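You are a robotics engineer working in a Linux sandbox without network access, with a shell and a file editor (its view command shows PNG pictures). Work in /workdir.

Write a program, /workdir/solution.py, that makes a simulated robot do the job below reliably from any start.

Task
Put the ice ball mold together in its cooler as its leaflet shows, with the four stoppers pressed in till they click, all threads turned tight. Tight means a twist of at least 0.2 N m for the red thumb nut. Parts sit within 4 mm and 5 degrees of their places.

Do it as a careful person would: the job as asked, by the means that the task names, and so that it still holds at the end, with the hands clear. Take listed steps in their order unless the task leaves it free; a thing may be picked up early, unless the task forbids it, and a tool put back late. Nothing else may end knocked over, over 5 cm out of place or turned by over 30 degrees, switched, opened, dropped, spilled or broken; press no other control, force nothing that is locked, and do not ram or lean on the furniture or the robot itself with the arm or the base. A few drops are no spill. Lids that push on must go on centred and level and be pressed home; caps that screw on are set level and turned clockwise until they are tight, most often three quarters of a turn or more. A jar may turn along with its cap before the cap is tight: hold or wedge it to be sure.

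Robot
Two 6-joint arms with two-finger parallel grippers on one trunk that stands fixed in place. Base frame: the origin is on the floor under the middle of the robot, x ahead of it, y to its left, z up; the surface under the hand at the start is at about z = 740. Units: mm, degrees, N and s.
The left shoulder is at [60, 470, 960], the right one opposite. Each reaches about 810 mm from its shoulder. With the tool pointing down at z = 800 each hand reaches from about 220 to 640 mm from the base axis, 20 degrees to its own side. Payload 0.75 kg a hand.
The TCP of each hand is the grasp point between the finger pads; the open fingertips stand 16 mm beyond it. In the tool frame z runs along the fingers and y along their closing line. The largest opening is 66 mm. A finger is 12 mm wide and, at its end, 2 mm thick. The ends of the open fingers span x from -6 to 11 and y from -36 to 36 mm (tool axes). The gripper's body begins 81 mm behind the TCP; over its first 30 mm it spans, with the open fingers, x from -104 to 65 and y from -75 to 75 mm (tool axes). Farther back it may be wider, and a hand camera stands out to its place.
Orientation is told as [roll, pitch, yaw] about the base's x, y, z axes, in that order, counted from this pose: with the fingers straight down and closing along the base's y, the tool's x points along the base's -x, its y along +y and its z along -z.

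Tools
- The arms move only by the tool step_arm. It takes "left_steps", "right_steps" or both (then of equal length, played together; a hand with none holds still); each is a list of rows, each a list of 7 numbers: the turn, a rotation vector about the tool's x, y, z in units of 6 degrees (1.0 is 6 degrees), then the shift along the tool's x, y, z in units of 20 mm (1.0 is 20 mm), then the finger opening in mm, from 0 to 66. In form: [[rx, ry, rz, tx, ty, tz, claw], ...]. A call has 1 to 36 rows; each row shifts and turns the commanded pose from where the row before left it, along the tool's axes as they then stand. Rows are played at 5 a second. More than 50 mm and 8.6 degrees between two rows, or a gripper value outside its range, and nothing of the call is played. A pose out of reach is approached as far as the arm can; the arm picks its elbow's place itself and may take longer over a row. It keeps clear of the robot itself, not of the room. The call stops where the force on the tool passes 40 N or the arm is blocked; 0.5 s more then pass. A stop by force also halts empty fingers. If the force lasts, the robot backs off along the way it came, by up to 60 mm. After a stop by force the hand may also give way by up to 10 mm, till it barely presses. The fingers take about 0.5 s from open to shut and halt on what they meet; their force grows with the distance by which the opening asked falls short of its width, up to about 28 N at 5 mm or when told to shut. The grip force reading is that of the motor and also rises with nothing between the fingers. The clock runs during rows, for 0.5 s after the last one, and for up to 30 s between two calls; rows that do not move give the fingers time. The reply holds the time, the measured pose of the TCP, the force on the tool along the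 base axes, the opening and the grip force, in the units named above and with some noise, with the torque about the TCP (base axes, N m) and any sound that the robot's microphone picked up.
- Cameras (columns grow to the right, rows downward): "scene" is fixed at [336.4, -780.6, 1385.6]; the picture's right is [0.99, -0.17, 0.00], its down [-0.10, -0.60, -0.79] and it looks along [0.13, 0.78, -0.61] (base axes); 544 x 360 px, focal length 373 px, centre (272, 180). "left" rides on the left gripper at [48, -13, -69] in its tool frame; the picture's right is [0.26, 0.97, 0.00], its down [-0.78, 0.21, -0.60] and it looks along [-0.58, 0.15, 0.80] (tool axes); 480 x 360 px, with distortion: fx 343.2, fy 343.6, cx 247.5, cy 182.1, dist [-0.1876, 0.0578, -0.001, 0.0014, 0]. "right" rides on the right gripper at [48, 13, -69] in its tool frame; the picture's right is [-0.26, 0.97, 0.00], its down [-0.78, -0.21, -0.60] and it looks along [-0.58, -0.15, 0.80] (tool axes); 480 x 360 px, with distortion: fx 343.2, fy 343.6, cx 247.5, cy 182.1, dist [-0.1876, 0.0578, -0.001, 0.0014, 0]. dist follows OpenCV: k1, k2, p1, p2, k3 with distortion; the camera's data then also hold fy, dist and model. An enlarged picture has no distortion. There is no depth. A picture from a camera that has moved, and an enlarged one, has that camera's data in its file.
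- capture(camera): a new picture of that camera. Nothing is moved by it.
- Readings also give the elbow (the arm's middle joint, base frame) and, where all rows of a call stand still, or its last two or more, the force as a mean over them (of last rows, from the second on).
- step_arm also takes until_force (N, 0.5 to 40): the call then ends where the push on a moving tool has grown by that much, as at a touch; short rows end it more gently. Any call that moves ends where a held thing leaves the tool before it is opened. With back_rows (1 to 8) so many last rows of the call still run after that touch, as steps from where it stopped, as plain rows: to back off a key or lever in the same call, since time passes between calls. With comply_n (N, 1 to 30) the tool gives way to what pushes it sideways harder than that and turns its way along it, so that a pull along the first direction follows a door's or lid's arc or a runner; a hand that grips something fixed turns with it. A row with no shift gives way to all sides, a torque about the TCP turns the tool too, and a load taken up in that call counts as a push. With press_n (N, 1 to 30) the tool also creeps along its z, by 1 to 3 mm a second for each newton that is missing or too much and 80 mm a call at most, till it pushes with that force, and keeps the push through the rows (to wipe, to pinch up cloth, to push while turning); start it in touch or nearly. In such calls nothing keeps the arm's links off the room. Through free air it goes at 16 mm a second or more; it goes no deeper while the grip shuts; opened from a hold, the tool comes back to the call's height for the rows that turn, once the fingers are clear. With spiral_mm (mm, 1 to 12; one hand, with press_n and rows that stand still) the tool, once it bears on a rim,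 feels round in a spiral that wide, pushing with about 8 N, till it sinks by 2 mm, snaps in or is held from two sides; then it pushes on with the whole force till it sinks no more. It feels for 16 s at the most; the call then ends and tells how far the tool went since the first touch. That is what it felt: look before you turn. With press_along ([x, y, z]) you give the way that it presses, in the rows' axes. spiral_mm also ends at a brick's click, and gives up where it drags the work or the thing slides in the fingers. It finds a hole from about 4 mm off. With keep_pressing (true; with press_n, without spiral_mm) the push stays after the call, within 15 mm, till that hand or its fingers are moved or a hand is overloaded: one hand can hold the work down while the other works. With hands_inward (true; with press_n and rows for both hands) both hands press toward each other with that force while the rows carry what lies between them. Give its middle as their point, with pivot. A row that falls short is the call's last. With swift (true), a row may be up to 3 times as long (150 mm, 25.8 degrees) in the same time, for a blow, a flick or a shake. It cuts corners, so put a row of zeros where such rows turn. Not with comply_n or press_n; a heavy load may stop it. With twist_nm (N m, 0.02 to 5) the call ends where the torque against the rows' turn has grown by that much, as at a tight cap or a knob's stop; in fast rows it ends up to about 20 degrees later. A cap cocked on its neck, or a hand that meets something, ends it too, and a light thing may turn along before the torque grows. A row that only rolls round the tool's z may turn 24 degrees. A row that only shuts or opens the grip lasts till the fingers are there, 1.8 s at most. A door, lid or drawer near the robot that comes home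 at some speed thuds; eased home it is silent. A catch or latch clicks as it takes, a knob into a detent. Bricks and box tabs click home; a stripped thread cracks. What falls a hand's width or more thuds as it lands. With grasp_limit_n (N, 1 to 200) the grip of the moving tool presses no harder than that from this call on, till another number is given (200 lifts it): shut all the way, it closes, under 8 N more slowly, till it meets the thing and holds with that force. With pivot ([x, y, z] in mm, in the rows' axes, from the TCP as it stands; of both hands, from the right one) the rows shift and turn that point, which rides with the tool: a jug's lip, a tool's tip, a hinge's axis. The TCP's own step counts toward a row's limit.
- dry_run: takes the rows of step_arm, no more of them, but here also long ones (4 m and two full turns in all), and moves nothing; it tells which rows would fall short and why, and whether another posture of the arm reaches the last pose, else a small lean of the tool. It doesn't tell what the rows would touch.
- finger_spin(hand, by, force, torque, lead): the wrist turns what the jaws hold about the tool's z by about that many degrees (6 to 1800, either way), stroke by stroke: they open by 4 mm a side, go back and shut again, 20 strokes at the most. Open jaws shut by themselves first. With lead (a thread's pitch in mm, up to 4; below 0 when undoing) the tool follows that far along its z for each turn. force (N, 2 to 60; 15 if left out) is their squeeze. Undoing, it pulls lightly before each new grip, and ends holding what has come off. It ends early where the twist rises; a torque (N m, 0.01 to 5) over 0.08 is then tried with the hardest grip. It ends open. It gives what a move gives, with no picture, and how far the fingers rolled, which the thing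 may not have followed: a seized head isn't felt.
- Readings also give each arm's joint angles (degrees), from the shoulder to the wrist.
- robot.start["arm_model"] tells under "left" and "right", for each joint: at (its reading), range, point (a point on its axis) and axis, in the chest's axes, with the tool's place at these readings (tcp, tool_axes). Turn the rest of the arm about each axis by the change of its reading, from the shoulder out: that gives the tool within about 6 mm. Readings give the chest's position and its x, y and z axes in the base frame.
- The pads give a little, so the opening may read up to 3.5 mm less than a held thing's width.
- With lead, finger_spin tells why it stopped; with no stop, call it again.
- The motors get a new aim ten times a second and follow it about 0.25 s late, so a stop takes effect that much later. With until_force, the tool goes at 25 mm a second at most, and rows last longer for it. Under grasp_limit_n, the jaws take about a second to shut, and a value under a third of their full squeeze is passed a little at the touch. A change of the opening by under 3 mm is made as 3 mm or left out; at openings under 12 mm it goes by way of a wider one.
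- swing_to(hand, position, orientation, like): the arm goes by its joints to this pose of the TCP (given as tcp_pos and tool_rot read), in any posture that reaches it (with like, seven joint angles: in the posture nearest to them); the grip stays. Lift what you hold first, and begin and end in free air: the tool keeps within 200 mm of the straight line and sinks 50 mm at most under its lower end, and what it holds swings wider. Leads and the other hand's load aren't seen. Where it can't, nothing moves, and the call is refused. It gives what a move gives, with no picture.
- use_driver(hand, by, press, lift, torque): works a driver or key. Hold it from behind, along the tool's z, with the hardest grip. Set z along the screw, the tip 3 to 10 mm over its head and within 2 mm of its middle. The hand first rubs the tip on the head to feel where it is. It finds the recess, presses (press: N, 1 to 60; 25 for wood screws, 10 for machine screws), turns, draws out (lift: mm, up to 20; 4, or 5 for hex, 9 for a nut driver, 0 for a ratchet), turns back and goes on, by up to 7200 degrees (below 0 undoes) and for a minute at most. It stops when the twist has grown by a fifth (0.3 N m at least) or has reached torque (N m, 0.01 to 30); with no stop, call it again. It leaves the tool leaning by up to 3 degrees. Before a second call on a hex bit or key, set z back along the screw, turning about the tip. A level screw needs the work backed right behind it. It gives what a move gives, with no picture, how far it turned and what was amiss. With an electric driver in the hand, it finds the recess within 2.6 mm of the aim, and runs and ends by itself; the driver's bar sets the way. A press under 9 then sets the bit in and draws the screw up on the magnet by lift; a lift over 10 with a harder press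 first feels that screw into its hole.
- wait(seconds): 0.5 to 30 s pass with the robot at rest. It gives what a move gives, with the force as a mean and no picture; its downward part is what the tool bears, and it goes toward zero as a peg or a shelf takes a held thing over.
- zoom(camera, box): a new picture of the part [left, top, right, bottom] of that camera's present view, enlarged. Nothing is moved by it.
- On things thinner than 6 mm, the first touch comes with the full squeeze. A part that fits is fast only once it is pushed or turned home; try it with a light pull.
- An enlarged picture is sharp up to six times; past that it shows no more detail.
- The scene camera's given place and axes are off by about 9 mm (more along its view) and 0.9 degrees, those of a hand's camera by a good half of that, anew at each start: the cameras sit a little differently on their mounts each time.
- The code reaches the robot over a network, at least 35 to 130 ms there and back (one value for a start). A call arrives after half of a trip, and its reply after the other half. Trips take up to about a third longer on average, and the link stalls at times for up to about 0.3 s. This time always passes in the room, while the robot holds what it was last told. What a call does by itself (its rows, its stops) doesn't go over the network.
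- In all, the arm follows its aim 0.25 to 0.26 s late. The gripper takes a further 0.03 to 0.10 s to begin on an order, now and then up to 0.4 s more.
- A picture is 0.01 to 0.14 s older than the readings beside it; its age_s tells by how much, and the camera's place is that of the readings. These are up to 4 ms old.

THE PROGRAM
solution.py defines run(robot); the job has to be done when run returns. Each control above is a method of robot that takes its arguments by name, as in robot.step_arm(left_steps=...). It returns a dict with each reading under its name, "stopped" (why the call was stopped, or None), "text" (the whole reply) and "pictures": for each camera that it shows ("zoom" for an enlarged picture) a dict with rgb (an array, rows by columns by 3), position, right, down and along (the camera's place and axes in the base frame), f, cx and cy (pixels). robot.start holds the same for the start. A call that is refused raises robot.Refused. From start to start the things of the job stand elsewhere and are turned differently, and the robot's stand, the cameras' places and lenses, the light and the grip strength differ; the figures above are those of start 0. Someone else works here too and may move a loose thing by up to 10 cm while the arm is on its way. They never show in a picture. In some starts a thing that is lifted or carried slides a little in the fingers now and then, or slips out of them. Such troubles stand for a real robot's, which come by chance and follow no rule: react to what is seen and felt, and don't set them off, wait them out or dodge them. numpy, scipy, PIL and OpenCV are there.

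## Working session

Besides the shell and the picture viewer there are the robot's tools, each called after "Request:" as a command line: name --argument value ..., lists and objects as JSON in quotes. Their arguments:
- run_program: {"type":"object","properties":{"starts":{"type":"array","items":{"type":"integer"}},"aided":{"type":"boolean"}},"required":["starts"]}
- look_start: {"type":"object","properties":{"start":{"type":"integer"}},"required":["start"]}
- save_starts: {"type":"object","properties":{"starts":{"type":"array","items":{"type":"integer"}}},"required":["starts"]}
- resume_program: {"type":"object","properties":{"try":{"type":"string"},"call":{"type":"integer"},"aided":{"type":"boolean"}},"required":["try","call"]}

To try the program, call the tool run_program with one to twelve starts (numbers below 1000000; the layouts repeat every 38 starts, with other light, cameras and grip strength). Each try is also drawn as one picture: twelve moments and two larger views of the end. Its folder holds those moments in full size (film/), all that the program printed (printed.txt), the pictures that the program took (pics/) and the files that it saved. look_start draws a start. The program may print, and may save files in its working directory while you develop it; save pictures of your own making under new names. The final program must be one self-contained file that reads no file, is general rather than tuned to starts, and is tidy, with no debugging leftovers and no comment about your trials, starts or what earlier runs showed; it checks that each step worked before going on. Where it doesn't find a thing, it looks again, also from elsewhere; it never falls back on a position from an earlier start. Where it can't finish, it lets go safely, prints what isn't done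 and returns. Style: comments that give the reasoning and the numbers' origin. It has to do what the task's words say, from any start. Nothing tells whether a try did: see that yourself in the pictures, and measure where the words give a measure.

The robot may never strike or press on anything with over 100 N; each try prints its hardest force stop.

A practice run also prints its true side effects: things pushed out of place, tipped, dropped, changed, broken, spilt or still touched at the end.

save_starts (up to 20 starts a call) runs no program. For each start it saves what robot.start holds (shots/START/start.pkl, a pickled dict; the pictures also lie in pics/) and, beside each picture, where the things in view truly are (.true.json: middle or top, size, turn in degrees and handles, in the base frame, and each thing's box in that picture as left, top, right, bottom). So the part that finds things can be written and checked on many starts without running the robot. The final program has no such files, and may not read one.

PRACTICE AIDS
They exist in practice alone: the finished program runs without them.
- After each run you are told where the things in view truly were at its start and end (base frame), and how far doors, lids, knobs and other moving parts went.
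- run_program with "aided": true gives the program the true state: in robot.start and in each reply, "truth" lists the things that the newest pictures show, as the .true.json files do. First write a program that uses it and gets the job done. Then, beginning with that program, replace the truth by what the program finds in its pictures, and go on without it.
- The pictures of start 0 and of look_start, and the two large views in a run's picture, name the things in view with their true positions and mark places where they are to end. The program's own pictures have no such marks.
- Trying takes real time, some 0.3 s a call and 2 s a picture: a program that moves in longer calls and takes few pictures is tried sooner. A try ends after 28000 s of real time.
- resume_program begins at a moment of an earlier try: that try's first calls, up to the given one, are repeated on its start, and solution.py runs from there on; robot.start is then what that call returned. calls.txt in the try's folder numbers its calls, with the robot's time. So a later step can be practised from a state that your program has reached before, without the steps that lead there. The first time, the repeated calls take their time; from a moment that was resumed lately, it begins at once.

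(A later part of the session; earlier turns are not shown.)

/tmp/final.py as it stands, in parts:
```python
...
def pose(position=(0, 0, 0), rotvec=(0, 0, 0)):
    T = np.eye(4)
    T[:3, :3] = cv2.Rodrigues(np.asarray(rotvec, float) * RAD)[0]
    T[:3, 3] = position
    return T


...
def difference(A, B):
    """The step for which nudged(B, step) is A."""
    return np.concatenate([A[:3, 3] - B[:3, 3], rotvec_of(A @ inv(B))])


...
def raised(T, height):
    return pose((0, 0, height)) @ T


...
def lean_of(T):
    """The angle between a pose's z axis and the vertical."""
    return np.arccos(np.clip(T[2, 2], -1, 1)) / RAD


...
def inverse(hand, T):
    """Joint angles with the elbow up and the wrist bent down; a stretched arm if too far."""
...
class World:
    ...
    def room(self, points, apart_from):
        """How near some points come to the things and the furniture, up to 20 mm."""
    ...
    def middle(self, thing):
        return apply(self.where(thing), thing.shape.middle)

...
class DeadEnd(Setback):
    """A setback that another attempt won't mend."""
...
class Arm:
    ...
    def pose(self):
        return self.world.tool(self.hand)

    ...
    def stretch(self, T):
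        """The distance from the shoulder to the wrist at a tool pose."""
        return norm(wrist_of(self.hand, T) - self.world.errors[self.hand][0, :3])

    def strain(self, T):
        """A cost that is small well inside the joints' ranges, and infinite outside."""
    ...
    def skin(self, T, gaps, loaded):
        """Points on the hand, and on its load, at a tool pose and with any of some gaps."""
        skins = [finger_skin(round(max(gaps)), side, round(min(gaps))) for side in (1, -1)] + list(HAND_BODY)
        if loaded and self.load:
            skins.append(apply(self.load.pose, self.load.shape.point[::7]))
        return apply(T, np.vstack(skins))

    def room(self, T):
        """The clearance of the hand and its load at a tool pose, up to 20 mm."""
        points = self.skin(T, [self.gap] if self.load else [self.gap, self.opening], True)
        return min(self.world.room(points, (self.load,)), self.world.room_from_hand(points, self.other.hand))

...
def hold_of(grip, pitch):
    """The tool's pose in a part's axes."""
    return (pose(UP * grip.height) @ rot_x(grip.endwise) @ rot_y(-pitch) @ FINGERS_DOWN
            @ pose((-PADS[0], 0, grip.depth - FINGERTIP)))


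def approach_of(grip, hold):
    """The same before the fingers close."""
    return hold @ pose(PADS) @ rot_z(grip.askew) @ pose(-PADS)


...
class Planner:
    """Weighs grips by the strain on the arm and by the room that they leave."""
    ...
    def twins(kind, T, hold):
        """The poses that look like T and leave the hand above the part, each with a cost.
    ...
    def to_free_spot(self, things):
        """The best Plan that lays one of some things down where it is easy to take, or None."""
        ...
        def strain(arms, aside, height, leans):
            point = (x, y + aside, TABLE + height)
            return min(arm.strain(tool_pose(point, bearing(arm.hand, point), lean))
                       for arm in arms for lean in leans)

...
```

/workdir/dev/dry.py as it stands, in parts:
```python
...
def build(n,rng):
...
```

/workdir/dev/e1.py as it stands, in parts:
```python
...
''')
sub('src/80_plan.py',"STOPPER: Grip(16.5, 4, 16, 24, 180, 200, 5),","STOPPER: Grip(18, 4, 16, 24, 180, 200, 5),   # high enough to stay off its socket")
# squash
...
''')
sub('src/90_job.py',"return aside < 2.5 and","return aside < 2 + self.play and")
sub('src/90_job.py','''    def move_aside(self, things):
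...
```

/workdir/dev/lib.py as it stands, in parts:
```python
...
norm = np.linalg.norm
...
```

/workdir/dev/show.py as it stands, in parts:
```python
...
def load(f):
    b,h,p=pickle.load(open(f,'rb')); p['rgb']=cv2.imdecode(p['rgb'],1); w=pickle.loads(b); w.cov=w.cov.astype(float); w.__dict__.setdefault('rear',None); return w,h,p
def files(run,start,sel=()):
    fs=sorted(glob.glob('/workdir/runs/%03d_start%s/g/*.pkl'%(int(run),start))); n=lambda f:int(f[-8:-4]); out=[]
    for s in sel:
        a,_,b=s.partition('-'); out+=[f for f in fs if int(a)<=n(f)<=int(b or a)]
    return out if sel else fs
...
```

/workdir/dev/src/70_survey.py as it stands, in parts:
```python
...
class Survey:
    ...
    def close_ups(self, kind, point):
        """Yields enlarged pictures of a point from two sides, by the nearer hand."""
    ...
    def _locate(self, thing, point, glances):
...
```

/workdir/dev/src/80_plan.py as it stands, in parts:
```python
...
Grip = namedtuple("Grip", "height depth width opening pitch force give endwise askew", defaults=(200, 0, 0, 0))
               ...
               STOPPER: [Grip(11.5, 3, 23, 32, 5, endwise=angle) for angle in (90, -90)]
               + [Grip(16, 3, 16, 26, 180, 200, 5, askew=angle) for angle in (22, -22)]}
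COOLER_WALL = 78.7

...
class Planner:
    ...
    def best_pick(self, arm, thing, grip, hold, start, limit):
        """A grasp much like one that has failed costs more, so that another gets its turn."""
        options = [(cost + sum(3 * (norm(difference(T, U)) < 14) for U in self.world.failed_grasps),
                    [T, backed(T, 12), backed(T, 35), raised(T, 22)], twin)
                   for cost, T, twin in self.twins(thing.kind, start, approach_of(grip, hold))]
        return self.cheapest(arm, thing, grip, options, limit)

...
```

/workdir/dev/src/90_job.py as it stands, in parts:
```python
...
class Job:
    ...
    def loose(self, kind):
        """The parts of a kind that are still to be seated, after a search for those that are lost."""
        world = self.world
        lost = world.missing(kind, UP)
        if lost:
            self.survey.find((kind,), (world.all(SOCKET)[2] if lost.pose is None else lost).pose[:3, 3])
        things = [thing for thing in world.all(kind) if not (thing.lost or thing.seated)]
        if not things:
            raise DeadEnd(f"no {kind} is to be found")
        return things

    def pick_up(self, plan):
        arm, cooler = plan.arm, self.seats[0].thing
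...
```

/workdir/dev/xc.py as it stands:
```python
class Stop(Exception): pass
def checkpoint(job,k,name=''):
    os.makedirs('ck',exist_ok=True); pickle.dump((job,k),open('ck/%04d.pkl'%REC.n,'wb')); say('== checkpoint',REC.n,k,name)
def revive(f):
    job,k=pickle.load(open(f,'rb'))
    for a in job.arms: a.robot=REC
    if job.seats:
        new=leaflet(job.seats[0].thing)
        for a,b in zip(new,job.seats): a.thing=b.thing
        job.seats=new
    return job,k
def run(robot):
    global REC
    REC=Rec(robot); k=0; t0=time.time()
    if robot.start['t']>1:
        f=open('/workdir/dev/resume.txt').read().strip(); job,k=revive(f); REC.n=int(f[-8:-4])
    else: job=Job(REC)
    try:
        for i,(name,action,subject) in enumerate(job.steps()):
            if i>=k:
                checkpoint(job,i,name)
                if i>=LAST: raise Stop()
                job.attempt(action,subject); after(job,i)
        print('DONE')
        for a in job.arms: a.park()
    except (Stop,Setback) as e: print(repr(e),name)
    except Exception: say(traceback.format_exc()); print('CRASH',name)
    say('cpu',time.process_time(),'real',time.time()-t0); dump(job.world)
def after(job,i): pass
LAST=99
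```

View /workdir/dev/v/a.png

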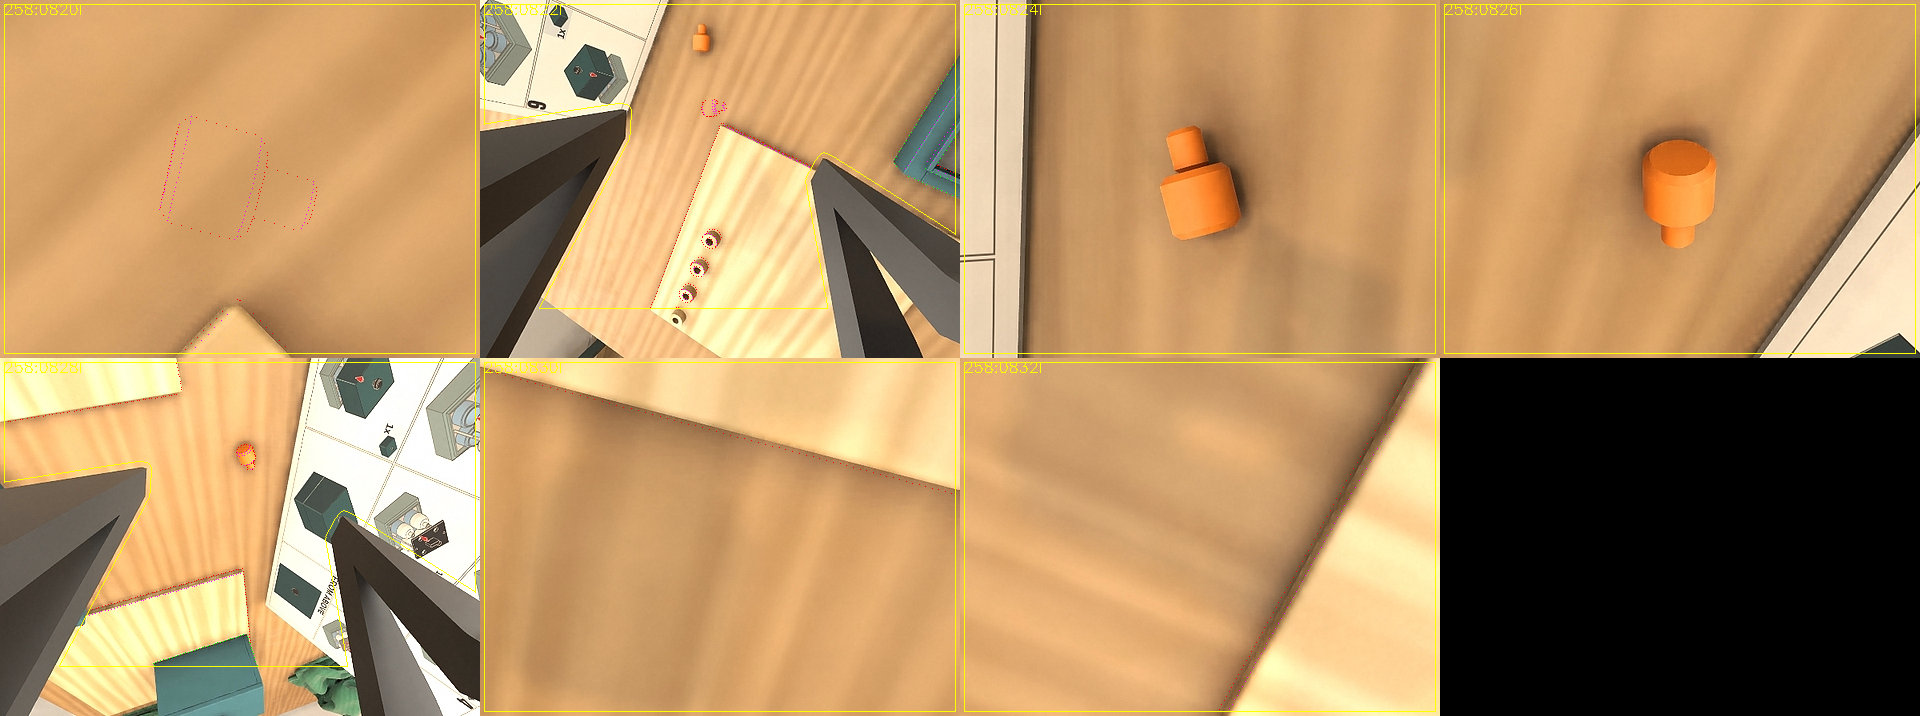

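```bash
cd /workdir/dev && export OMP_NUM_THREADS=1 OPENBLAS_NUM_THREADS=1; cat src/70_survey.py; sed -n 330,460p src/50_world.py
```

```text
# ----------------------------------------------------------------------------
# Finding things.
# ----------------------------------------------------------------------------

# Points of the table, with y counted toward the arm's own side, and the hand's roll for each.
# The rolls differ widely because that tells the joints' errors from the camera's.
FIRST_VIEWS = (((480, 330), 0), ((480, 100), -70), ((420, 200), -150), ((560, 300), -60),
               ((500, -60), 0), ((440, 130), 80), ((480, 300), 150), ((560, 120), 40))
SEARCH_VIEWS = ((560, 350), (400, 350), (560, 150), (380, 120), (600, 520), (380, 540), (640, 0),
                (300, -20), (680, 300), (290, 300))

# The stoppers' wooden sockets, fixed on the small board: behind its middle, and to the left.
SOCKETS_AT = ((80, 111), (80, 69), (80, 27), (80, -15))


def attitudes(kind):
    """Turns, about 30 degrees apart, for the ways in which a thing may come to lie."""
    if kind.period:
        leans = [np.eye(4)] + [rot_z(way) @ rot_y(22) @ rot_z(-way) for way in range(0, 360, 60)]
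        return [lean @ rot_z(yaw) for lean in leans for yaw in range(0, kind.period, 15)]
    return [rot_z(way) @ rot_y(tilt) for tilt in range(0, 181, 30)
            for way in np.linspace(0, 360, int(11.5 * np.sin(tilt * RAD)) + 1, endpoint=False)]


class Survey:
    """Looks over the table with the hands' cameras."""

    def __init__(self, world, arms):
        self.world, self.arms = world, arms

    def first_look(self):
        """Learns the arms' errors and where the parts are."""
        world, shots = self.world, []
        for arm in sorted(self.arms, key=lambda one: -SIDE[one.hand] * one.pose[1, 3]):
            arm.park()
        for distance in (390, 440, 360):
            for arm in self.arms:
                for (x, y), roll in FIRST_VIEWS:
                    s = SIDE[arm.hand]
                    if arm.view((x, s * y, TABLE), distance, roll=s * roll):
                        shots.append((arm.hand, arm.picture(), dict(world.joints)))
                arm.park()
            joints = dict(world.joints)
            # One early mismatch can spoil all that follows; another order then mends that.
            agreed = any(self._digest(shots[k:] + shots[:k]) > 0.85 for k in (1, 9, 4, 12))
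            for hand, q in joints.items():
                world.note(hand, q)
            if agreed:
                return
            world.forget()
        raise Setback("the kit isn't to be made out")

    def _digest(self, shots):
        """Builds the world anew from pictures; returns how well they agree with it (0 to 1)."""
        world, glances, outcomes = self.world, [], {hand: [] for hand in SIDE}
        world.forget()
        for hand in SIDE:
            world.find_fingers(hand, [picture for which, picture, _ in shots if which == hand])
        for hand, picture, joints in shots:
            world.joints = dict(joints)
            glances.append(Glance(world, hand, picture))
        # Parts that have twins come second, once the arms are known well enough to tell them apart.
        for kinds in (LARGE_PARTS, MOLD_HALVES):
            for glance in glances:
                glance.recall()
                outcomes[glance.hand] += [glance.track(thing) for thing in world.all(*kinds)
                                          if thing.pose is not None]
                glance.search(*kinds)
        for thing in world.all(*SQUARE_PARTS):
            self._tell_way_round(thing, glances)
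        if sum(thing.lost for thing in world.all(*LARGE_PARTS, *MOLD_HALVES)) > 1:
            return 0.0
        self._furnish(glances)
        return min(found.count(True) / (found.count(True) + found.count(False) + 1)
                   for found in outcomes.values())

    def _tell_way_round(self, thing, glances):
        """Only a faint tab or thin rods tell a square part's x from its y, so all pictures vote."""
        if thing.lost:
            return
        poses, votes = (thing.pose, thing.pose @ rot_z(90)), np.zeros(2)
        for glance, k in product(glances, (0, 1)):
            glance.recall()
            thing.pose = poses[k]
            votes[k] += max(glance.sight(thing)[0].merit(), 0)
        thing.pose = poses[votes.argmax()]

    def _furnish(self, glances):
        """Adds the boards under the parts and what stands about, and levels the frame by them."""
        world = self.world
        for glance in glances:
            glance.recall()
        world.front = likely_front(glances, min(thing.pose[0, 3] - thing.kind.radius
                                                for thing in world.known() if not thing.lost))
        for board, kinds in zip(world.all(*BOARDS), (MOLD_HALVES, LARGE_PARTS[1:])):
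            parts = [thing for thing in world.all(*kinds) if not thing.lost]
            near = np.mean([thing.pose[:3, 3] for thing in parts], axis=0)
            near[0] += 40 * (board.kind is SMALL_BOARD)   # its third row lies behind these two
            world.put(board, likely_board(glances, board.kind, near, world.front), np.zeros(6))
        for socket, at in zip(world.all(SOCKET), SOCKETS_AT):
            world.put(socket, world.all(SMALL_BOARD)[0].pose @ rot_z(-90) @ pose((*at, BOARD)), np.zeros(6))
        for thing in world.all(*PARTS):
            if not thing.lost:
                grounds = set(world.ground(apply(thing.pose, thing.shape.point)))
                if len(grounds) == 1 and abs(thing.pose[2, 3] - min(grounds)) < 4:
                    T = pose((*thing.pose[:2, 3], min(grounds)), UP * heading(thing.pose[:, 0]))
                    world.assume(thing, T, (99, 99, 0.4, 0.3, 0.3, 99))
        outlines = np.vstack([apply(thing.pose, thing.shape.point) for thing in world.known()
                              if not thing.lost])
        world.right_end = outlines[:, 1].min() - 15
        world.rear, world.left_end, _ = outlines.max(axis=0) + 15

    def close_ups(self, kind, point):
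        """Yields enlarged pictures of a point from two sides, by the nearer hand."""
        arm = min(self.arms, key=lambda one: norm(SHOULDER[one.hand] - point))
        arm.other.give_way(point)
        arm.opening, roll = WIDE_OPEN, np.clip(arm.joints[5], -70, 70)
        for roll in (roll, roll - np.copysign(110, roll)):
            if arm.view(point, 170 + 1.8 * kind.shape.reach, slant=25, roll=roll):
                yield arm.look(point, 40 + 3 * kind.shape.reach)

    def locate(self, thing, point):
        """Looks for a thing near a point, lying in any way; tells whether it is there."""
        world, kind = self.world, thing.kind
        glances = list(self.close_ups(kind, point))
        if len(glances) == 2 and thing.lost:
            self._locate(thing, point, glances)
        return not thing.lost

    def _locate(self, thing, point, glances):
        world, kind, before = self.world, thing.kind, self.world.save()
        doubt = np.array([15, 15, 12, 12, 12, 12])

        def fit(T, doubt, glances, within=np.inf):
            """The merit of the pose that both pictures make of a guess, that pose, and the world then."""
            world.restore(before)
            world.put(thing, T, doubt)
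            for glance, reach in zip(glances, (within, np.inf)):
                glance.recall()
                glance.accept(thing, glance.sight(thing, reach))
            fits = []
            for glance in glances:
                glance.recall()
                fits.append(glance.sight(thing)[0])
            sure = sum(one.share for one in fits) > 0.7 and all(one.convincing or one.share < 0.2 for one in fits)
            say('      try', world.where(thing)[:3, 3], round(lean_of(thing.pose)), round(heading(thing.pose[:, 0])), round(sum(max(one.merit(), 0) for one in fits)), np.array([(f.share, f.support, f.fill) for f in fits]).ravel()) if sure else None
            return sum(max(one.merit(), 0) for one in fits), thing.pose, world.save() if sure else before

        results = []
        for first, second in (glances, glances[::-1]):
            world.restore(before)
            first.recall()
            seed = min(first.strays(kind), key=lambda one: norm(one - point), default=point)
            coloured = 0 < norm(seed - point) < 20 + kind.radius
            within = 5 + kind.radius / 3 + 15 * (not coloured)
            guesses = [pose(seed if coloured else point) @ turn @ pose(-UP * np.mean(kind.levels))
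                       for turn in attitudes(kind)]

            def merit(T):
                world.put(thing, T, doubt)
                return first.sight(thing, within)[0].merit()

            # One picture leaves the distance open, and confuses a pose with its mirror image.
            results += [fit(T, doubt, (first, second), within) for T in sorted(guesses, key=merit)[-6:]]
        # The best one may still lie on the wrong one of two close edges, or be a quarter turn off.
        for _ in range(2):
            T = max(results, key=lambda one: one[0])[1]
            results += [fit(nudged(T, step) @ turn, doubt / 3, glances)
                        for step in 3 * np.vstack([np.eye(6), -np.eye(6)]) for turn in look_alikes(kind)]
        world.restore(max(results, key=lambda one: one[0] * (one[2] is not before))[2])
        say('   locate', thing, point, 'not there' if thing.lost else (world.middle(thing), round(lean_of(thing.pose))))

    def scan(self, arm, kinds, tried):
        """Looks for lost things from where the arm is, then closely at each patch of their colour."""
        world, glance = self.world, arm.look()
        glance.search(*(kind for kind in kinds if kind not in SMALL_PARTS))
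        for kind, point in [(kind, point) for kind in kinds if world.missing(kind, UP)
                            for point in glance.strays(kind)[:KIT[kind] + 1]]:
            known = [world.middle(thing) for thing in world.all(kind) if not thing.lost]
            again = sum(other is kind and norm(place - point) < 15 for other, place in tried)
            if world.missing(kind, point) and again < 2 and all(norm(place - point) > 10 for place in known):
                tried.append((kind, point))
                self.locate(world.missing(kind, point), point)

    def find(self, kinds, near):
        """Looks from one place after another, beginning near a point, until none of these is lost."""
        views = [(arm, np.array([x, SIDE[arm.hand] * y, TABLE]), roll)
                 for roll in (0, 90) for arm in self.arms for x, y in SEARCH_VIEWS]
        arm, tried = min(self.arms, key=lambda one: norm(SHOULDER[one.hand] - near)), []
        for arm, point, roll in ([(arm, near, roll) for roll in (None, 70, -70)]
                                 + sorted(views, key=lambda view: norm(view[1] - near) + 2 * view[2])):
            if not any(self.world.missing(kind, near) for kind in kinds):
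                return
            arm.other.give_way(point)
            arm.opening = WIDE_OPEN
            if arm.view(point, 300 + max(kind.radius for kind in kinds if self.world.missing(kind, near)), roll=roll):
                self.scan(arm, kinds, tried)


    def in_frame(self, thing):
        middle = apply(inv(self.camera), self.world.middle(thing))
        edge = self.view.size / 2 + 1.3 * self.view.f * thing.shape.reach / max(middle[2], 1)
        return middle[2] > 0 and (abs(self.view.project(middle) - self.view.size / 2) < edge).all()

    def may_show(self, thing):
        return (thing.kind in PARTS and not thing.covered and self.in_frame(thing)
                and self.size_of(thing.kind, self.world.middle(thing)) > 13)

    def track(self, thing):
        """Refines a known thing. One that is well in view but not found there earns a miss.

        Returns whether it was found, or None if the picture can't tell.
        """
        if not self.may_show(thing):
            return None
        found = self.sight(thing)
        sighting = found[0]
        if sighting.credible and (not thing.lost or (sighting.ample and sighting.support > 0.7)):
            self.accept(thing, found)
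            return True
        if sighting.ample:
            thing.misses += 3 if sighting.fill < 0.2 and sighting.support < 0.45 else 1
            return False
        return None

    def recover(self, thing):
        """Allows for more and more of a shift, and for a swing about the pads, to see a thing again."""
        world, before = self.world, self.world.save()
        group = world.stack() if thing.kind is COOLER else [thing]
        swings = [(angle, 1.5) for angle in (7, -7, 14, -14, 21, -21) if thing.holder]
        best = (0.65, before)
        for angle, scale in [(0, 2), (0, 5)] + swings:
            thing.pose, thing.misses = pose(PADS) @ rot_y(angle) @ pose(-PADS) @ thing.pose, 0
            world.shake(group, scale * (SLIDE if thing.holder else 2 * NUDGE))
            if self.track(thing):
                fit = self.sight(thing)[0]
                if fit.support > best[0] + 0.05 and (not angle or (fit.ample and fit.convincing)):
                    best = (fit.support, world.save())
            world.restore(before)
            self.recall()
        world.restore(best[1])
        self.recall()
        say('   recover', thing, thing.seen, best[0], difference(thing.pose, before[3][world.things.index(thing)]['pose']))
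        return thing.seen

    def sightings(self, things):
        found = {thing: self.sight(thing)[0] for thing in things if self.may_show(thing)}
        return {thing: fit for thing, fit in found.items() if fit.share}

    def track_in_turn(self, fits):
        """The surest fits go first: they pin the camera down, so that no other takes a wrong edge."""
        sureness = {thing: fit.support - fit.surprise / 100 + 0.1 * np.log(min(fit.extent, 500))
                    for thing, fit in fits.items()}
        return [self.track(thing) for thing in sorted(fits, key=sureness.get, reverse=True)]

    def track_all(self):
        fits = self.sightings(self.world.known())
        stack = [fit for thing, fit in fits.items() if thing in self.world.stack()]
        if sum(fit.extent * (-1 if fit.credible else 1) for fit in stack) > 150 and self.follow_stack():
            fits = self.sightings(self.world.known())
        self.track_in_turn(fits)

    def follow_stack(self, shifts=((0, 0, 0),)):
        """Tells whether the cooler has slid with all in it, by about one of some (x, y, yaw)."""
        world = self.world
        stack, before = world.stack(), world.save()

        def explained():
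            return sum(fit.extent * (fit.support - 0.4) for fit in self.sightings(stack).values() if fit.credible)

        best = (1.5 * explained() + 100, before)
        base = best[0]  # dev
        for x, y, yaw in shifts:
            move = nudged(stack[0].pose, np.array([x, y, 0, 0, 0, yaw])) @ inv(stack[0].pose)
            for thing in stack:
                thing.pose = move @ thing.pose
            world.jostle(12)
            if any(self.track_in_turn(self.sightings(stack))):
                best = max(best, (explained(), world.save()), key=lambda one: one[0])
            world.restore(before)
            self.recall()
        was = stack[0].pose  # dev
        world.restore(best[1])
        self.recall()
        say('   follow', round(base), round(best[0]), difference(stack[0].pose, was))
        return best[1] is not before

    def identify(self, thing, place):
        """Tries the ways that a thing can stand at a place, and keeps the best if it is good."""
        world, kind, tries = self.world, thing.kind, []
        before = world.save()
        doubt = (30, 30, 4, 1.5, 1.5, 15) if kind.period else (30, 30, 4, 7, 7, 15)
        turns = look_alikes(kind)
        if not kind.period:
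            # It may lean on a board's edge.
            turns += [rot_z(yaw) @ rot_y(17) for yaw in range(0, 360, 60)]
        bulk = pose(UP * np.mean(kind.levels))
        for T in (place @ bulk @ turn @ inv(bulk) for turn in turns):
            world.put(thing, T, doubt)
            tries.append((T, self.sight(thing, within=6 + kind.radius / 8)))
        T, found = max(tries, key=lambda one: one[1][0].merit() * (1.06 if lean_of(one[0]) < 1 else 1))
        if found[0].convincing and found[0].share > 0.55:
            world.put(thing, T, doubt)
            self.accept(thing, found)
        else:
            world.restore(before)

    def search(self, *kinds):
        """Looks for lost things that stand on the table or a board, where nothing is known to be."""
        world = self.world
        for kind in (kind for kind in kinds if world.missing(kind, UP)):
            for place in likely_places(self, kind, TABLE if kind is COOLER else TABLE + BOARD):
                point = place[:3, 3]
                thing = world.missing(kind, point)
                taken = any(norm((world.middle(other) - point)[:2]) < 0.7 * (other.kind.radius + kind.radius)
                            or (other.kind.period and world.covers(other, point))
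                            for other in world.all(*PARTS) if not other.lost)
                if thing and not (taken or thing.may_have_tipped) and world.within_reach(point):
                    self.identify(thing, place)

    def strays(self, kind):
        """Points, likeliest first, where a kind's colour shows although no known thing has it."""
        world, view, back = self.world, self.view, inv(self.camera)
        layer = view.clear * view.colours[kind.colour]
        for thing in world.all(*PARTS):
            alike = len({thing.kind.colour, kind.colour} - {"white", "grey"}) == 0
            if (alike or thing.kind.colour == kind.colour) and not thing.lost:
                view.blank(layer, apply(back @ world.where(thing), thing.shape.point[::5]), 4)
        patches = cv2.morphologyEx(np.uint8(layer > 0.4), cv2.MORPH_OPEN, np.ones((3, 3)))
        count, labels, _, centres = cv2.connectedComponentsWithStats(
```

```bash
cd /workdir/dev && export OMP_NUM_THREADS=1 OPENBLAS_NUM_THREADS=1; cat > t40.py <<'E'
import json,glob,collections
from dry import *
names=collections.Counter()
for n in range(38):
    T={}
    for f in glob.glob(f'/workdir/shots/{n}/pics/*.true.json'):
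        for t in json.load(open(f))['things']: T[(t['name'],tuple(t['centre']))]=t
    for (nm,c) in T: names[nm]+=1
    import dry; dry.costs=[]
    w=build(n,np.random.default_rng(0)).world
    print(n,w.front,round(w.rear),[(t['name'],t['centre'],t.get('size')) for t in T.values() if 'leaf' in t['name'] or 'instr' in t['name']], max(round(t.pose[0,3]) for t in w.all(STOPPER)))
print(names)
E
python3 t40.py 2>&1 | tail -42
```

```text
0 243 630 [] 532
1 243 642 [] 550
2 343 730 [] 663
3 293 685 [] 618
4 343 730 [] 642
5 243 630 [] 539
6 293 685 [] 585
7 243 644 [] 579
8 243 630 [] 546
9 293 680 [] 606
10 243 634 [] 514
11 243 645 [] 535
12 293 680 [] 574
13 343 745 [] 635
14 243 631 [] 578
15 293 680 [] 585
16 243 630 [] 535
17 243 630 [] 527
18 243 630 [] 564
19 243 635 [] 547
20 293 708 [] 585
21 243 630 [] 564
22 293 682 [] 603
23 293 680 [] 594
24 293 697 [] 603
25 293 684 [] 597
26 293 680 [] 585
27 293 689 [] 587
28 293 680 [] 585
29 293 680 [] 628
30 293 680 [] 635
31 293 699 [] 627
32 243 630 [] 535
33 293 680 [] 585
34 243 650 [] 526
35 243 630 [] 589
36 293 680 [] 613
37 293 680 [] 599
Counter({'blue mold cup': 152, 'white mold dome': 152, 'orange stopper': 114, 'mold cooler': 38, 'water pan': 38, 'mold carrier': 38, 'clamp plate': 38, 'cooler hood': 38})
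```

```bash
cd /workdir/dev && export OMP_NUM_THREADS=1 OPENBLAS_NUM_THREADS=1; cat > t41.py <<'E'
# t41.py RUN START CK CALL : plan for loose stoppers with the world of a glance
import sys; import lib; from show import *
run,start,ck,call=sys.argv[1:5]
job,k=pickle.load(open('/workdir/runs/%03d_start%s/ck/%04d.pkl'%(int(run),start,int(ck)),'rb'))
w,h,p=load(files(run,start,[call])[0]); vars(job.world).update(vars(w)); w=job.world
print(w.front,w.rear)
th=[t for t in w.all(STOPPER) if not t.seated]
for t in th: t.misses=0; print(t.pose[:3,3],t.pose[:3,2])
def show(p):
    if p: print(p.arm.hand,round(p.cost,1),p.grip,'lean',round(180-lean_of(p.start@p.hold)),round(180-lean_of(p.goal@p.hold)),p.goal[:3,3])
    else: print(None)
t0=time.time(); show(job.planner.to_free_spot(th)); print(time.time()-t0)
t=th[0]
for arm in job.arms:
  for g in [GRIPS[STOPPER]]+SPARE_GRIPS[STOPPER]:
    res=[]
    for pitch in range(-g.pitch,g.pitch+1,5):
        for c,T,tw in Planner.twins(STOPPER,t.pose,approach_of(g,hold_of(g,pitch))):
            s=max(arm.strain(T),arm.strain(raised(T,22)))
            res.append((s if s<1e9 else 100+arm.stretch(T),pitch,round(180-lean_of(T)),round(c,1),round(arm.stretch(T)),inverse(arm.hand,T).round() if arm.stretch(T)<600 else 0,round(w.room(arm.skin(T,(g.opening,g.width-g.give),False),(t,)),1) if s<1e9 else None))
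    print(arm.hand,g,sorted(res,key=lambda a:a[0])[:2])
E
python3 t41.py 38 258 817 828; python3 t41.py 38 265 1014 1017 | grep -v right
```

```text
286.5 668.2034137859703
[671.18 128.1  748.72] [-0.31  0.95  0.  ]
None
0.9718003273010254
right Grip(height=18, depth=4, width=16, opening=24, pitch=180, force=200, give=5, endwise=0, askew=0) [(np.float64(809.2137390361311), -120, 51, np.float64(13.9), 709, 0, None), (np.float64(809.2879055039713), 120, 51, np.float64(13.9), 709, 0, None)]
right Grip(height=11.5, depth=3, width=23, opening=32, pitch=5, force=200, give=0, endwise=90, askew=0) [(np.float64(820.3887820128243), -5, 53, np.float64(0.0), 720, 0, None), (np.float64(828.9130667661777), 5, 48, np.float64(0.0), 729, 0, None)]
right Grip(height=11.5, depth=3, width=23, opening=32, pitch=5, force=200, give=0, endwise=-90, askew=0) [(np.float64(817.9647821204395), 5, 53, np.float64(0.0), 718, 0, None), (np.float64(825.9944667649199), -5, 48, np.float64(0.0), 726, 0, None)]
right Grip(height=16, depth=3, width=16, opening=26, pitch=180, force=200, give=5, endwise=0, askew=22) [(np.float64(806.9234528796084), -120, 51, np.float64(7.3), 707, 0, None), (np.float64(807.7386752146879), -115, 49, np.float64(7.9), 708, 0, None)]
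right Grip(height=16, depth=3, width=16, opening=26, pitch=180, force=200, give=5, endwise=0, askew=-22) [(np.float64(806.9788127603508), 120, 51, np.float64(17.8), 707, 0, None), (np.float64(807.4249774219627), 125, 53, np.float64(18.7), 707, 0, None)]
left Grip(height=18, depth=4, width=16, opening=24, pitch=180, force=200, give=5, endwise=0, askew=0) [(np.float64(0.3078606961286111), 70, 34, np.float64(6.6), 570, array([ -30.,   63.,   51.,   10.,   34., -139.]), np.float64(-6.6)), (np.float64(0.39224862508793346), -70, 34, np.float64(6.6), 574, array([-30.,  64.,  49.,  10.,  35.,  41.]), np.float64(-6.6))]
left Grip(height=11.5, depth=3, width=23, opening=32, pitch=5, force=200, give=0, endwise=90, askew=0) [(np.float64(694.609780656551), -5, 53, np.float64(0.0), 595, array([-41.,  76.,  33.,  57.,  54., -87.]), None), (np.float64(699.2616558527906), 5, 48, np.float64(0.0), 599, array([-40.,  77.,  28.,  49.,  56., -79.]), None)]
left Grip(height=11.5, depth=3, width=23, opening=32, pitch=5, force=200, give=0, endwise=-90, askew=0) [(np.float64(693.3927558069273), 5, 53, np.float64(0.0), 593, array([-41.,  76.,  35.,  58.,  53.,  92.]), None), (np.float64(697.6148006522069), -5, 48, np.float64(0.0), 598, array([-40.,  76.,  30.,  50.,  55., 100.]), None)]
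left Grip(height=16, depth=3, width=16, opening=26, pitch=180, force=200, give=5, endwise=0, askew=22) [(np.float64(0.33854907418421687), 70, 34, np.float64(9.0), 572, array([ -30.,   63.,   50.,   10.,   34., -117.]), np.float64(-7.3)), (np.float64(0.39689853292132116), -70, 34, np.float64(9.0), 574, array([-30.,  64.,  49.,  10.,  35.,  62.]), np.float64(-7.7))]
left Grip(height=16, depth=3, width=16, opening=26, pitch=180, force=200, give=5, endwise=0, askew=-22) [(np.float64(0.4413458441132295), -70, 34, np.float64(3.1), 575, array([-30.,  64.,  48.,  10.,  35.,  19.]), np.float64(-7.2)), (np.float64(0.6006160972144324), -65, 37, np.float64(2.6), 565, array([-29.,  62.,  53.,   2.,  28.,  26.]), np.float64(-7.4))]
295.5 674.2631315245541
[614.02 284.91 756.32] [-0.45 -0.89 -0.  ]
left 14.9 Grip(height=16, depth=3, width=16, opening=26, pitch=180, force=200, give=5, endwise=0, askew=22) lean 5 5 [405.54 166.43 756.  ]
1.28684401512146
left Grip(height=18, depth=4, width=16, opening=24, pitch=180, force=200, give=5, endwise=0, askew=0) [(np.float64(0.003945078849010637), -85, 15, np.float64(1.7), 530, array([-21.,  50.,  69.,   5.,  47., -88.]), np.float64(-2.5)), (np.float64(0.004592475381571226), 85, 15, np.float64(1.7), 530, array([-22.,  50.,  69.,   5.,  47.,  91.]), np.float64(-2.5))]
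left Grip(height=11.5, depth=3, width=23, opening=32, pitch=5, force=200, give=0, endwise=90, askew=0) [(np.float64(1.415061068123228), 5, 24, np.float64(0.0), 495, array([ -18.,   45.,   82.,   -6.,   30., -167.]), np.float64(-2.2)), (np.float64(1.7471610022724204), -5, 19, np.float64(0.0), 512, array([ -19.,   47.,   76.,   -4.,   38., -169.]), np.float64(-2.5))]
left Grip(height=11.5, depth=3, width=23, opening=32, pitch=5, force=200, give=0, endwise=-90, askew=0) [(np.float64(0.006376047744716391), -5, 9, np.float64(0.0), 554, array([-19.,  54.,  59.,  -1.,  58.,   8.]), np.float64(-2.5)), (np.float64(0.010814313173717352), 0, 14, np.float64(0.0), 535, array([-19.,  51.,  67.,  -2.,  49.,   9.]), np.float64(-2.5))]
left Grip(height=16, depth=3, width=16, opening=26, pitch=180, force=200, give=5, endwise=0, askew=22) [(np.float64(0.003711823593983162), -85, 15, np.float64(1.1), 531, array([-21.,  50.,  69.,   5.,  47., -66.]), np.float64(-0.2)), (np.float64(0.004395196971346243), 85, 15, np.float64(1.1), 529, array([-22.,  50.,  70.,   5.,  47., 113.]), np.float64(0.2))]
left Grip(height=16, depth=3, width=16, opening=26, pitch=180, force=200, give=5, endwise=0, askew=-22) [(np.float64(0.003802796311074808), -85, 15, np.float64(1.9), 529, array([ -21.,   50.,   70.,    5.,   47., -110.]), np.float64(-2.5)), (np.float64(0.004289968506992614), 85, 15, np.float64(1.9), 531, array([-22.,  50.,  69.,   5.,  47.,  69.]), np.float64(-2.5))]
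```

```bash
cd /workdir/dev && export OMP_NUM_THREADS=1 OPENBLAS_NUM_THREADS=1; cat ed.py | head -30; python3 - <<'E'
import re
def sub(f,a,b):
    s=open('src/'+f).read(); assert s.count(a)==1,(f,a,s.count(a)); open('src/'+f,'w').write(s.replace(a,b))
sub('80_plan.py','''               + [Grip(16, 3, 16, 26, 180, 200, 5, askew=angle) for angle in (22, -22)]}''',
'''               + [Grip(16, 3, 16, 26, 180, 200, 5, askew=angle) for angle in (22, -22)]
               + [Grip(height, 3, 16, 23, 180, 200, 5) for height in (14, 10.5)]}''')
sub('80_plan.py','''        options = [(cost + sum(3 * (norm(difference(T, U)) < 14) for U in self.world.failed_grasps),
''','''        options = [(cost + sum(max(6 - norm(difference(T, U)) / 4, 0) for U in self.world.failed_grasps),
''')
sub('70_survey.py','''        world, kind = self.world, thing.kind
        glances = list(self.close_ups(kind, point))
        if len(glances) == 2 and thing.lost:
            self._locate(thing, point, glances)
        return not thing.lost
''','''        glances = list(self.close_ups(thing.kind, point))
        if len(glances) == 2 and thing.lost:
            self._locate(thing, point, glances)
''')
sub('70_survey.py','''"""Looks for a thing near a point, lying in any way; tells whether it is there."""''','''"""Looks for a thing near a point, lying in any way."""''')
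sub('90_job.py','''            raise DeadEnd(f"no {kind} is to be found")
''','''            raise DeadEnd(f"no {kind} is to be found")
        # Wherever a part lies, the leaflet stands farther back than that.
        world.rear = max([world.rear] + [world.middle(thing)[0] + kind.radius + 10 for thing in things])
''')
E
grep -n "\.locate(" src/*.py; sh build.sh xc.py; sed -i 's/^print(w.front,w.rear)/print(w.front,w.rear); w.rear=max(w.rear,max(w.middle(t)[0]+18 for t in w.all(STOPPER)))/' t41.py; python3 t41.py 38 258 817 828 | head -4; python3 t41.py 38 265 1014 1017 | grep -v right | cut -c1-330
```

```text
def sub(f,a,b):
    p='/workdir/dev/'+f; s=open(p).read(); assert s.count(a)==1,(s.count(a),a); open(p,'w').write(s.replace(a,b))
def span(f,a,b,new):
    p='/workdir/dev/'+f; s=open(p).read(); i=s.index(a); j=s.index(b,i+1) if b else len(s); open(p,'w').write(s[:i]+new+s[j:])
src/70_survey.py:181:                self.locate(world.missing(kind, point), point)
286.5 668.2034137859703
[671.18 128.1  748.72] [-0.31  0.95  0.  ]
left 13.4 Grip(height=16, depth=3, width=16, opening=26, pitch=180, force=200, give=5, endwise=0, askew=-22) lean 32 30 [416.54 292.91 756.  ]
1.2925076484680176
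295.5 674.2631315245541
[614.02 284.91 756.32] [-0.45 -0.89 -0.  ]
left 10.0 Grip(height=10.5, depth=3, width=16, opening=23, pitch=180, force=200, give=5, endwise=0, askew=0) lean 1 0 [405.54 166.43 756.  ]
1.8430500030517578
left Grip(height=18, depth=4, width=16, opening=24, pitch=180, force=200, give=5, endwise=0, askew=0) [(np.float64(0.003945078849010637), -85, 15, np.float64(1.7), 530, array([-21.,  50.,  69.,   5.,  47., -88.]), np.float64(-2.5)), (np.float64(0.004592475381571226), 85, 15, np.float64(1.7), 530, array([-22.,  50.,  69.,   5.,  
left Grip(height=11.5, depth=3, width=23, opening=32, pitch=5, force=200, give=0, endwise=90, askew=0) [(np.float64(1.415061068123228), 5, 24, np.float64(0.0), 495, array([ -18.,   45.,   82.,   -6.,   30., -167.]), np.float64(-2.2)), (np.float64(1.7471610022724204), -5, 19, np.float64(0.0), 512, array([ -19.,   47.,   76.,   -4
left Grip(height=11.5, depth=3, width=23, opening=32, pitch=5, force=200, give=0, endwise=-90, askew=0) [(np.float64(0.006376047744716391), -5, 9, np.float64(0.0), 554, array([-19.,  54.,  59.,  -1.,  58.,   8.]), np.float64(-2.5)), (np.float64(0.010814313173717352), 0, 14, np.float64(0.0), 535, array([-19.,  51.,  67.,  -2.,  4
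left Grip(height=16, depth=3, width=16, opening=26, pitch=180, force=200, give=5, endwise=0, askew=22) [(np.float64(0.003711823593983162), -85, 15, np.float64(1.1), 531, array([-21.,  50.,  69.,   5.,  47., -66.]), np.float64(-0.2)), (np.float64(0.004395196971346243), 85, 15, np.float64(1.1), 529, array([-22.,  50.,  70.,   5., 
left Grip(height=16, depth=3, width=16, opening=26, pitch=180, force=200, give=5, endwise=0, askew=-22) [(np.float64(0.003802796311074808), -85, 15, np.float64(1.9), 529, array([ -21.,   50.,   70.,    5.,   47., -110.]), np.float64(-2.5)), (np.float64(0.004289968506992614), 85, 15, np.float64(1.9), 531, array([-22.,  50.,  69.,
left Grip(height=14, depth=3, width=16, opening=23, pitch=180, force=200, give=5, endwise=0, askew=0) [(np.float64(0.003536798843662685), -85, 15, np.float64(1.7), 530, array([-21.,  50.,  69.,   5.,  47., -88.]), np.float64(-1.2)), (np.float64(0.0041525872929213045), 85, 15, np.float64(1.7), 530, array([-22.,  50.,  69.,   5., 
left Grip(height=10.5, depth=3, width=16, opening=23, pitch=180, force=200, give=5, endwise=0, askew=0) [(np.float64(0.0032025681817098514), -85, 15, np.float64(1.7), 531, array([-21.,  50.,  69.,   5.,  47., -87.]), np.float64(1.3)), (np.float64(0.0037910793811367464), 85, 15, np.float64(1.7), 530, array([-21.,  50.,  69.,   5.
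```

```bash
cd /workdir/dev && for s in 228 257 260 263 261; do echo == $s; grep -n -i "stop" /workdir/runs/038_start$s/log.txt | grep -v -i "stopper" | cut -c1-300; done; cat src/87_fasten.py; ./lg 38 228 | tail -22
```

```text
== 228
699:1004 1401   [step_arm] {'stopped': 'stopped in row 4 (left hand): the force on the tool passed its limit at 48 N (the readings are from after the stop); the commanded pose is now the measured one', 'heard': 'snap'}
== 257
685:1018 1435   [step_arm] {'stopped': 'stopped in row 4 (right hand): the force on the tool passed its limit at 45 N (the readings are from after the stop); the commanded pose is now the measured one', 'heard': 'snap'}
== 260
754:1099 1576   [step_arm] {'stopped': 'stopped in row 2 (left hand): the force on the tool passed its limit at 40 N (the readings are from after the stop); the commanded pose is now the measured one'}
== 263
722:1061 1559   [step_arm] {'stopped': 'stopped in row 3 (left hand): the force on the tool passed its limit at 40 N (the readings are from after the stop); the commanded pose is now the measured one'}
== 261
2407:1032 1478   [step_arm] {'stopped': 'stopped in row 6 (right hand): the held thing left the tool; the commanded pose is now the measured one'}
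2408:1032 1478 SETBACK the right arm stopped: stopped in row 6 (right hand): the held thing left the tool; the commanded pose is now the measured one
# ----------------------------------------------------------------------------
# Turning the nuts and pressing the stoppers.
# ----------------------------------------------------------------------------

# A nut sinks by 1 mm a turn. The wrist's own friction reads about 0.05 N m, so a reading of
# 0.3 leaves a margin over the 0.2 N m that the task calls tight.
THREAD_PITCH, TIGHT_READING = 1.0, 0.3

# The middle of the shut fingers' ends, in tool axes.
TIP = np.array([3.85, 0.0, FINGERTIP])


class Fastener:
    """Works on parts that are in their seats, with a hand that stands upright over them."""

    def __init__(self, world, arms, handler):
        self.world, self.arms, self.handler = world, arms, handler

    @staticmethod
    def over(arm, thing, height, roll, point, lean=0):
        """The tool pose that puts a point of the tool at a height on a part's axis."""
        place = thing.pose[:3, 3] + UP * height
        return tool_pose(place, bearing(arm.hand, place), lean, roll) @ pose(-np.asarray(point))

    def approach(self, seat, opening, height, rolls, point, leans=(0,)):
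        """Brings the arm that reaches best over a seat; returns it and its pose for any roll."""
        thing = seat.thing

        def cost(option):
            arm, lean = option
            return (lean / 5) ** 2 + max(arm.strain(raised(self.over(arm, thing, height, roll, point, lean), up))
                                         for roll in rolls for up in (0, 15))

        arm, lean = best = min(product(self.arms, leans), key=cost)
        if cost(best) == np.inf:
            raise Setback(f"no hand can stand upright over the {thing}")

        def place(roll=rolls[0]):
            return self.over(arm, thing, height, roll, point, lean)

        self.handler.watch(arm.other)
        arm.opening = float(opening)
        arm.travel(arm.pulled_in(raised(place(), 25)))
        self.height_of(arm, seat)
        arm.settle(arm.pulled_in(raised(place(), 25)), 3.0)
        return arm, place

    def height_of(self, arm, seat):
        """Measures how far a part still stands above its place."""
        thing = seat.thing
        self.world.jostle()
        self.world.shake([thing], (0.3, 0.3, 1, 0.3, 0.3, 1))
        if not self.handler.compare(arm, thing, seat.pose()[:3, 3]):
            self.handler.confirm(arm, thing)
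        say('   height', thing, seat.miss(thing))
        return seat.miss(thing)[1]

    def run_down(self, seat):
        """Spins a nut down its rod in a light grip, to just short of the plate.

        A nut that bore on the plate before the other one is down would tip it. The last joint's
        axis runs near the edge of the pads, where a round thing gets squeezed out. So the nut
        is taken deep, where they are wider, and 1 mm off the axis, which the carrier's play allows.
        """
        opening = GRIPS[NUT].opening
        arm, place = self.approach(seat, opening, 19.5, (-150, 150), (1, 0, 0))
        heights = [seat.miss(seat.thing)[1]]
        arm.glide(raised(place(), -heights[-1]), 5)
        while heights[-1] > 0.6 and not (len(heights) > 3 and heights[-4] - heights[-1] < 0.6):
            angle = min(300, 360 * (heights[-1] - 0.2) / THREAD_PITCH)
            arm.settle(raised(place(), -heights[-1]), 0.7)
            arm.grip(0, 8)
            arm.roll(angle)
            arm.grip(opening)
            arm.roll(-angle)
            heights.append(self.height_of(arm, seat))
        self.handler.back_off(arm)
        if heights[-1] > 2:
            raise Setback("the thumb nut doesn't run down its rod")

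    def wrench(self, seat):
        """One stroke on a nut in the hardest grip; tells whether it was tight from the start.

        On a tight nut the pads slip from flute to flute at about 0.5 N m, which the thread
        bears. A nut that only sticks for a moment doesn't keep the twist up for long.
        """
        rolls, twists = range(-60, 45, 8), []
        arm, place = self.approach(seat, GRIPS[NUT].opening, 19, (rolls[0], rolls[-1]), (2.5, 0, 0))
        arm.glide(place(), 5)
        arm.settle(place(), 0.5)
        arm.grip(0)
        tight = False
        for roll in rolls[1:]:
            arm.glide(place(roll), rest=0, push=2)
            twists.append(arm.twist)
            tight = len(twists) >= 6 and np.median(twists[-6:]) > 0.18 and max(twists[-6:]) > TIGHT_READING
            if tight:
                break
        say('   wrench', np.array(twists))
        arm.grip(GRIPS[NUT].opening)
        self.handler.back_off(arm)
        return tight and len(twists) == 6

    def tighten(self, seats):
        """Takes the nuts in turn until each holds, since one gets slack as the other draws down."""
        holding = 0
        for seat in seats * 10:
            holding = holding + 1 if self.wrench(seat) else 0
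            if holding == len(seats):
                return
        raise Setback("the thumb nuts don't get tight")

    def press(self, seat):
        """Pushes a part home with the shut fingertips, harder and harder until it clicks.

        The hood goes home without a click, so it gets the whole push.
        """
        arm, place = self.approach(seat, 0, seat.kind.shape.height, (0,), TIP, leans=range(0, 21, 5))
        arm.glide(raised(place(), 6), 5)
        arm.settle(raised(place(), 6), 0.8)
        arm.heard.clear()
        # A push fit takes up to 25 N, and about three quarters of the push arrive.
        with suppress(Setback):
            for push in range(6, 55, 6):
                arm.glide(place(), 3, push=push)
                say('   press', push, difference(arm.pose, place())[:3], arm.reply[arm.hand + '_ft_force'])
                if arm.heard or arm.reply[arm.hand + "_ft_force"][2] > 31:
                    break
        self.handler.back_off(arm)
        arm.grip(WIDE_OPEN)
        # A loose stopper stands 1.3 mm higher than one that is home, and a loose hood 3 mm.
        if self.height_of(arm, seat) > (1.0 if arm.heard or seat.kind is HOOD else 0.55):
            raise Setback(f"the {seat.kind} doesn't go home")


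 887 1254 plan stopper left 11.4 [508.78 391.04 756.04] 90 lean 1 0 to [390.   188.55 756.  ] 0
 895 1268    took stopper gap 14.0 [0.07 0.05 0.95 0.11 0.09 0.12]
 907 1282 plan stopper left 6.3 [389.82 188.54 756.04] 90 lean 40 50 to [306.78  58.06 848.17] 0
 915 1292    took stopper gap 14.0 [ 0.44 -0.4   0.9  -0.14 -0.06  0.32]
 937 1315    unsettled 0.8504510709640566
 945 1322    rests False [0.36 1.4  0.09]
 945 1322 == checkpoint 945 22 pressing a stopper home
 957 1340   [step_arm] {'heard': 'snap'}
 961 1343 == checkpoint 961 23 pressing a stopper home
 975 1367   [step_arm] {'heard': 'snap'}
 979 1370 == checkpoint 979 24 pressing a stopper home
 989 1385   [step_arm] {'heard': 'snap'}
 993 1388 == checkpoint 993 25 pressing a stopper home
1004 1401   [step_arm] {'stopped': 'stopped in row 4 (left hand): the force on the tool passed its limit at 48 N (the readings are from after the stop); the commanded pose is now the measure
1008 1404 == checkpoint 1008 26 setting a hood in its place
1008 1404 plan hood right 0.6 [ 523.13 -345.55  748.34] 0 lean 15 15 to [340.41  23.8  789.31] 0
1023 1430    took hood gap 30.8 [-0.51  0.56 -0.6  -0.09  0.04  0.13]
1025 1432    recover hood False 0.65 [0. 0. 0. 0. 0. 0.]
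1028 1441    recover hood False 0.65 [0. 0. 0. 0. 0. 0.]
1066 1478    rests False [0.79 3.28 0.23]
1066 1478 == checkpoint 1066 27 pressing a hood home
1086 1510 cpu 89.663521739 real 3479.575740814209
```

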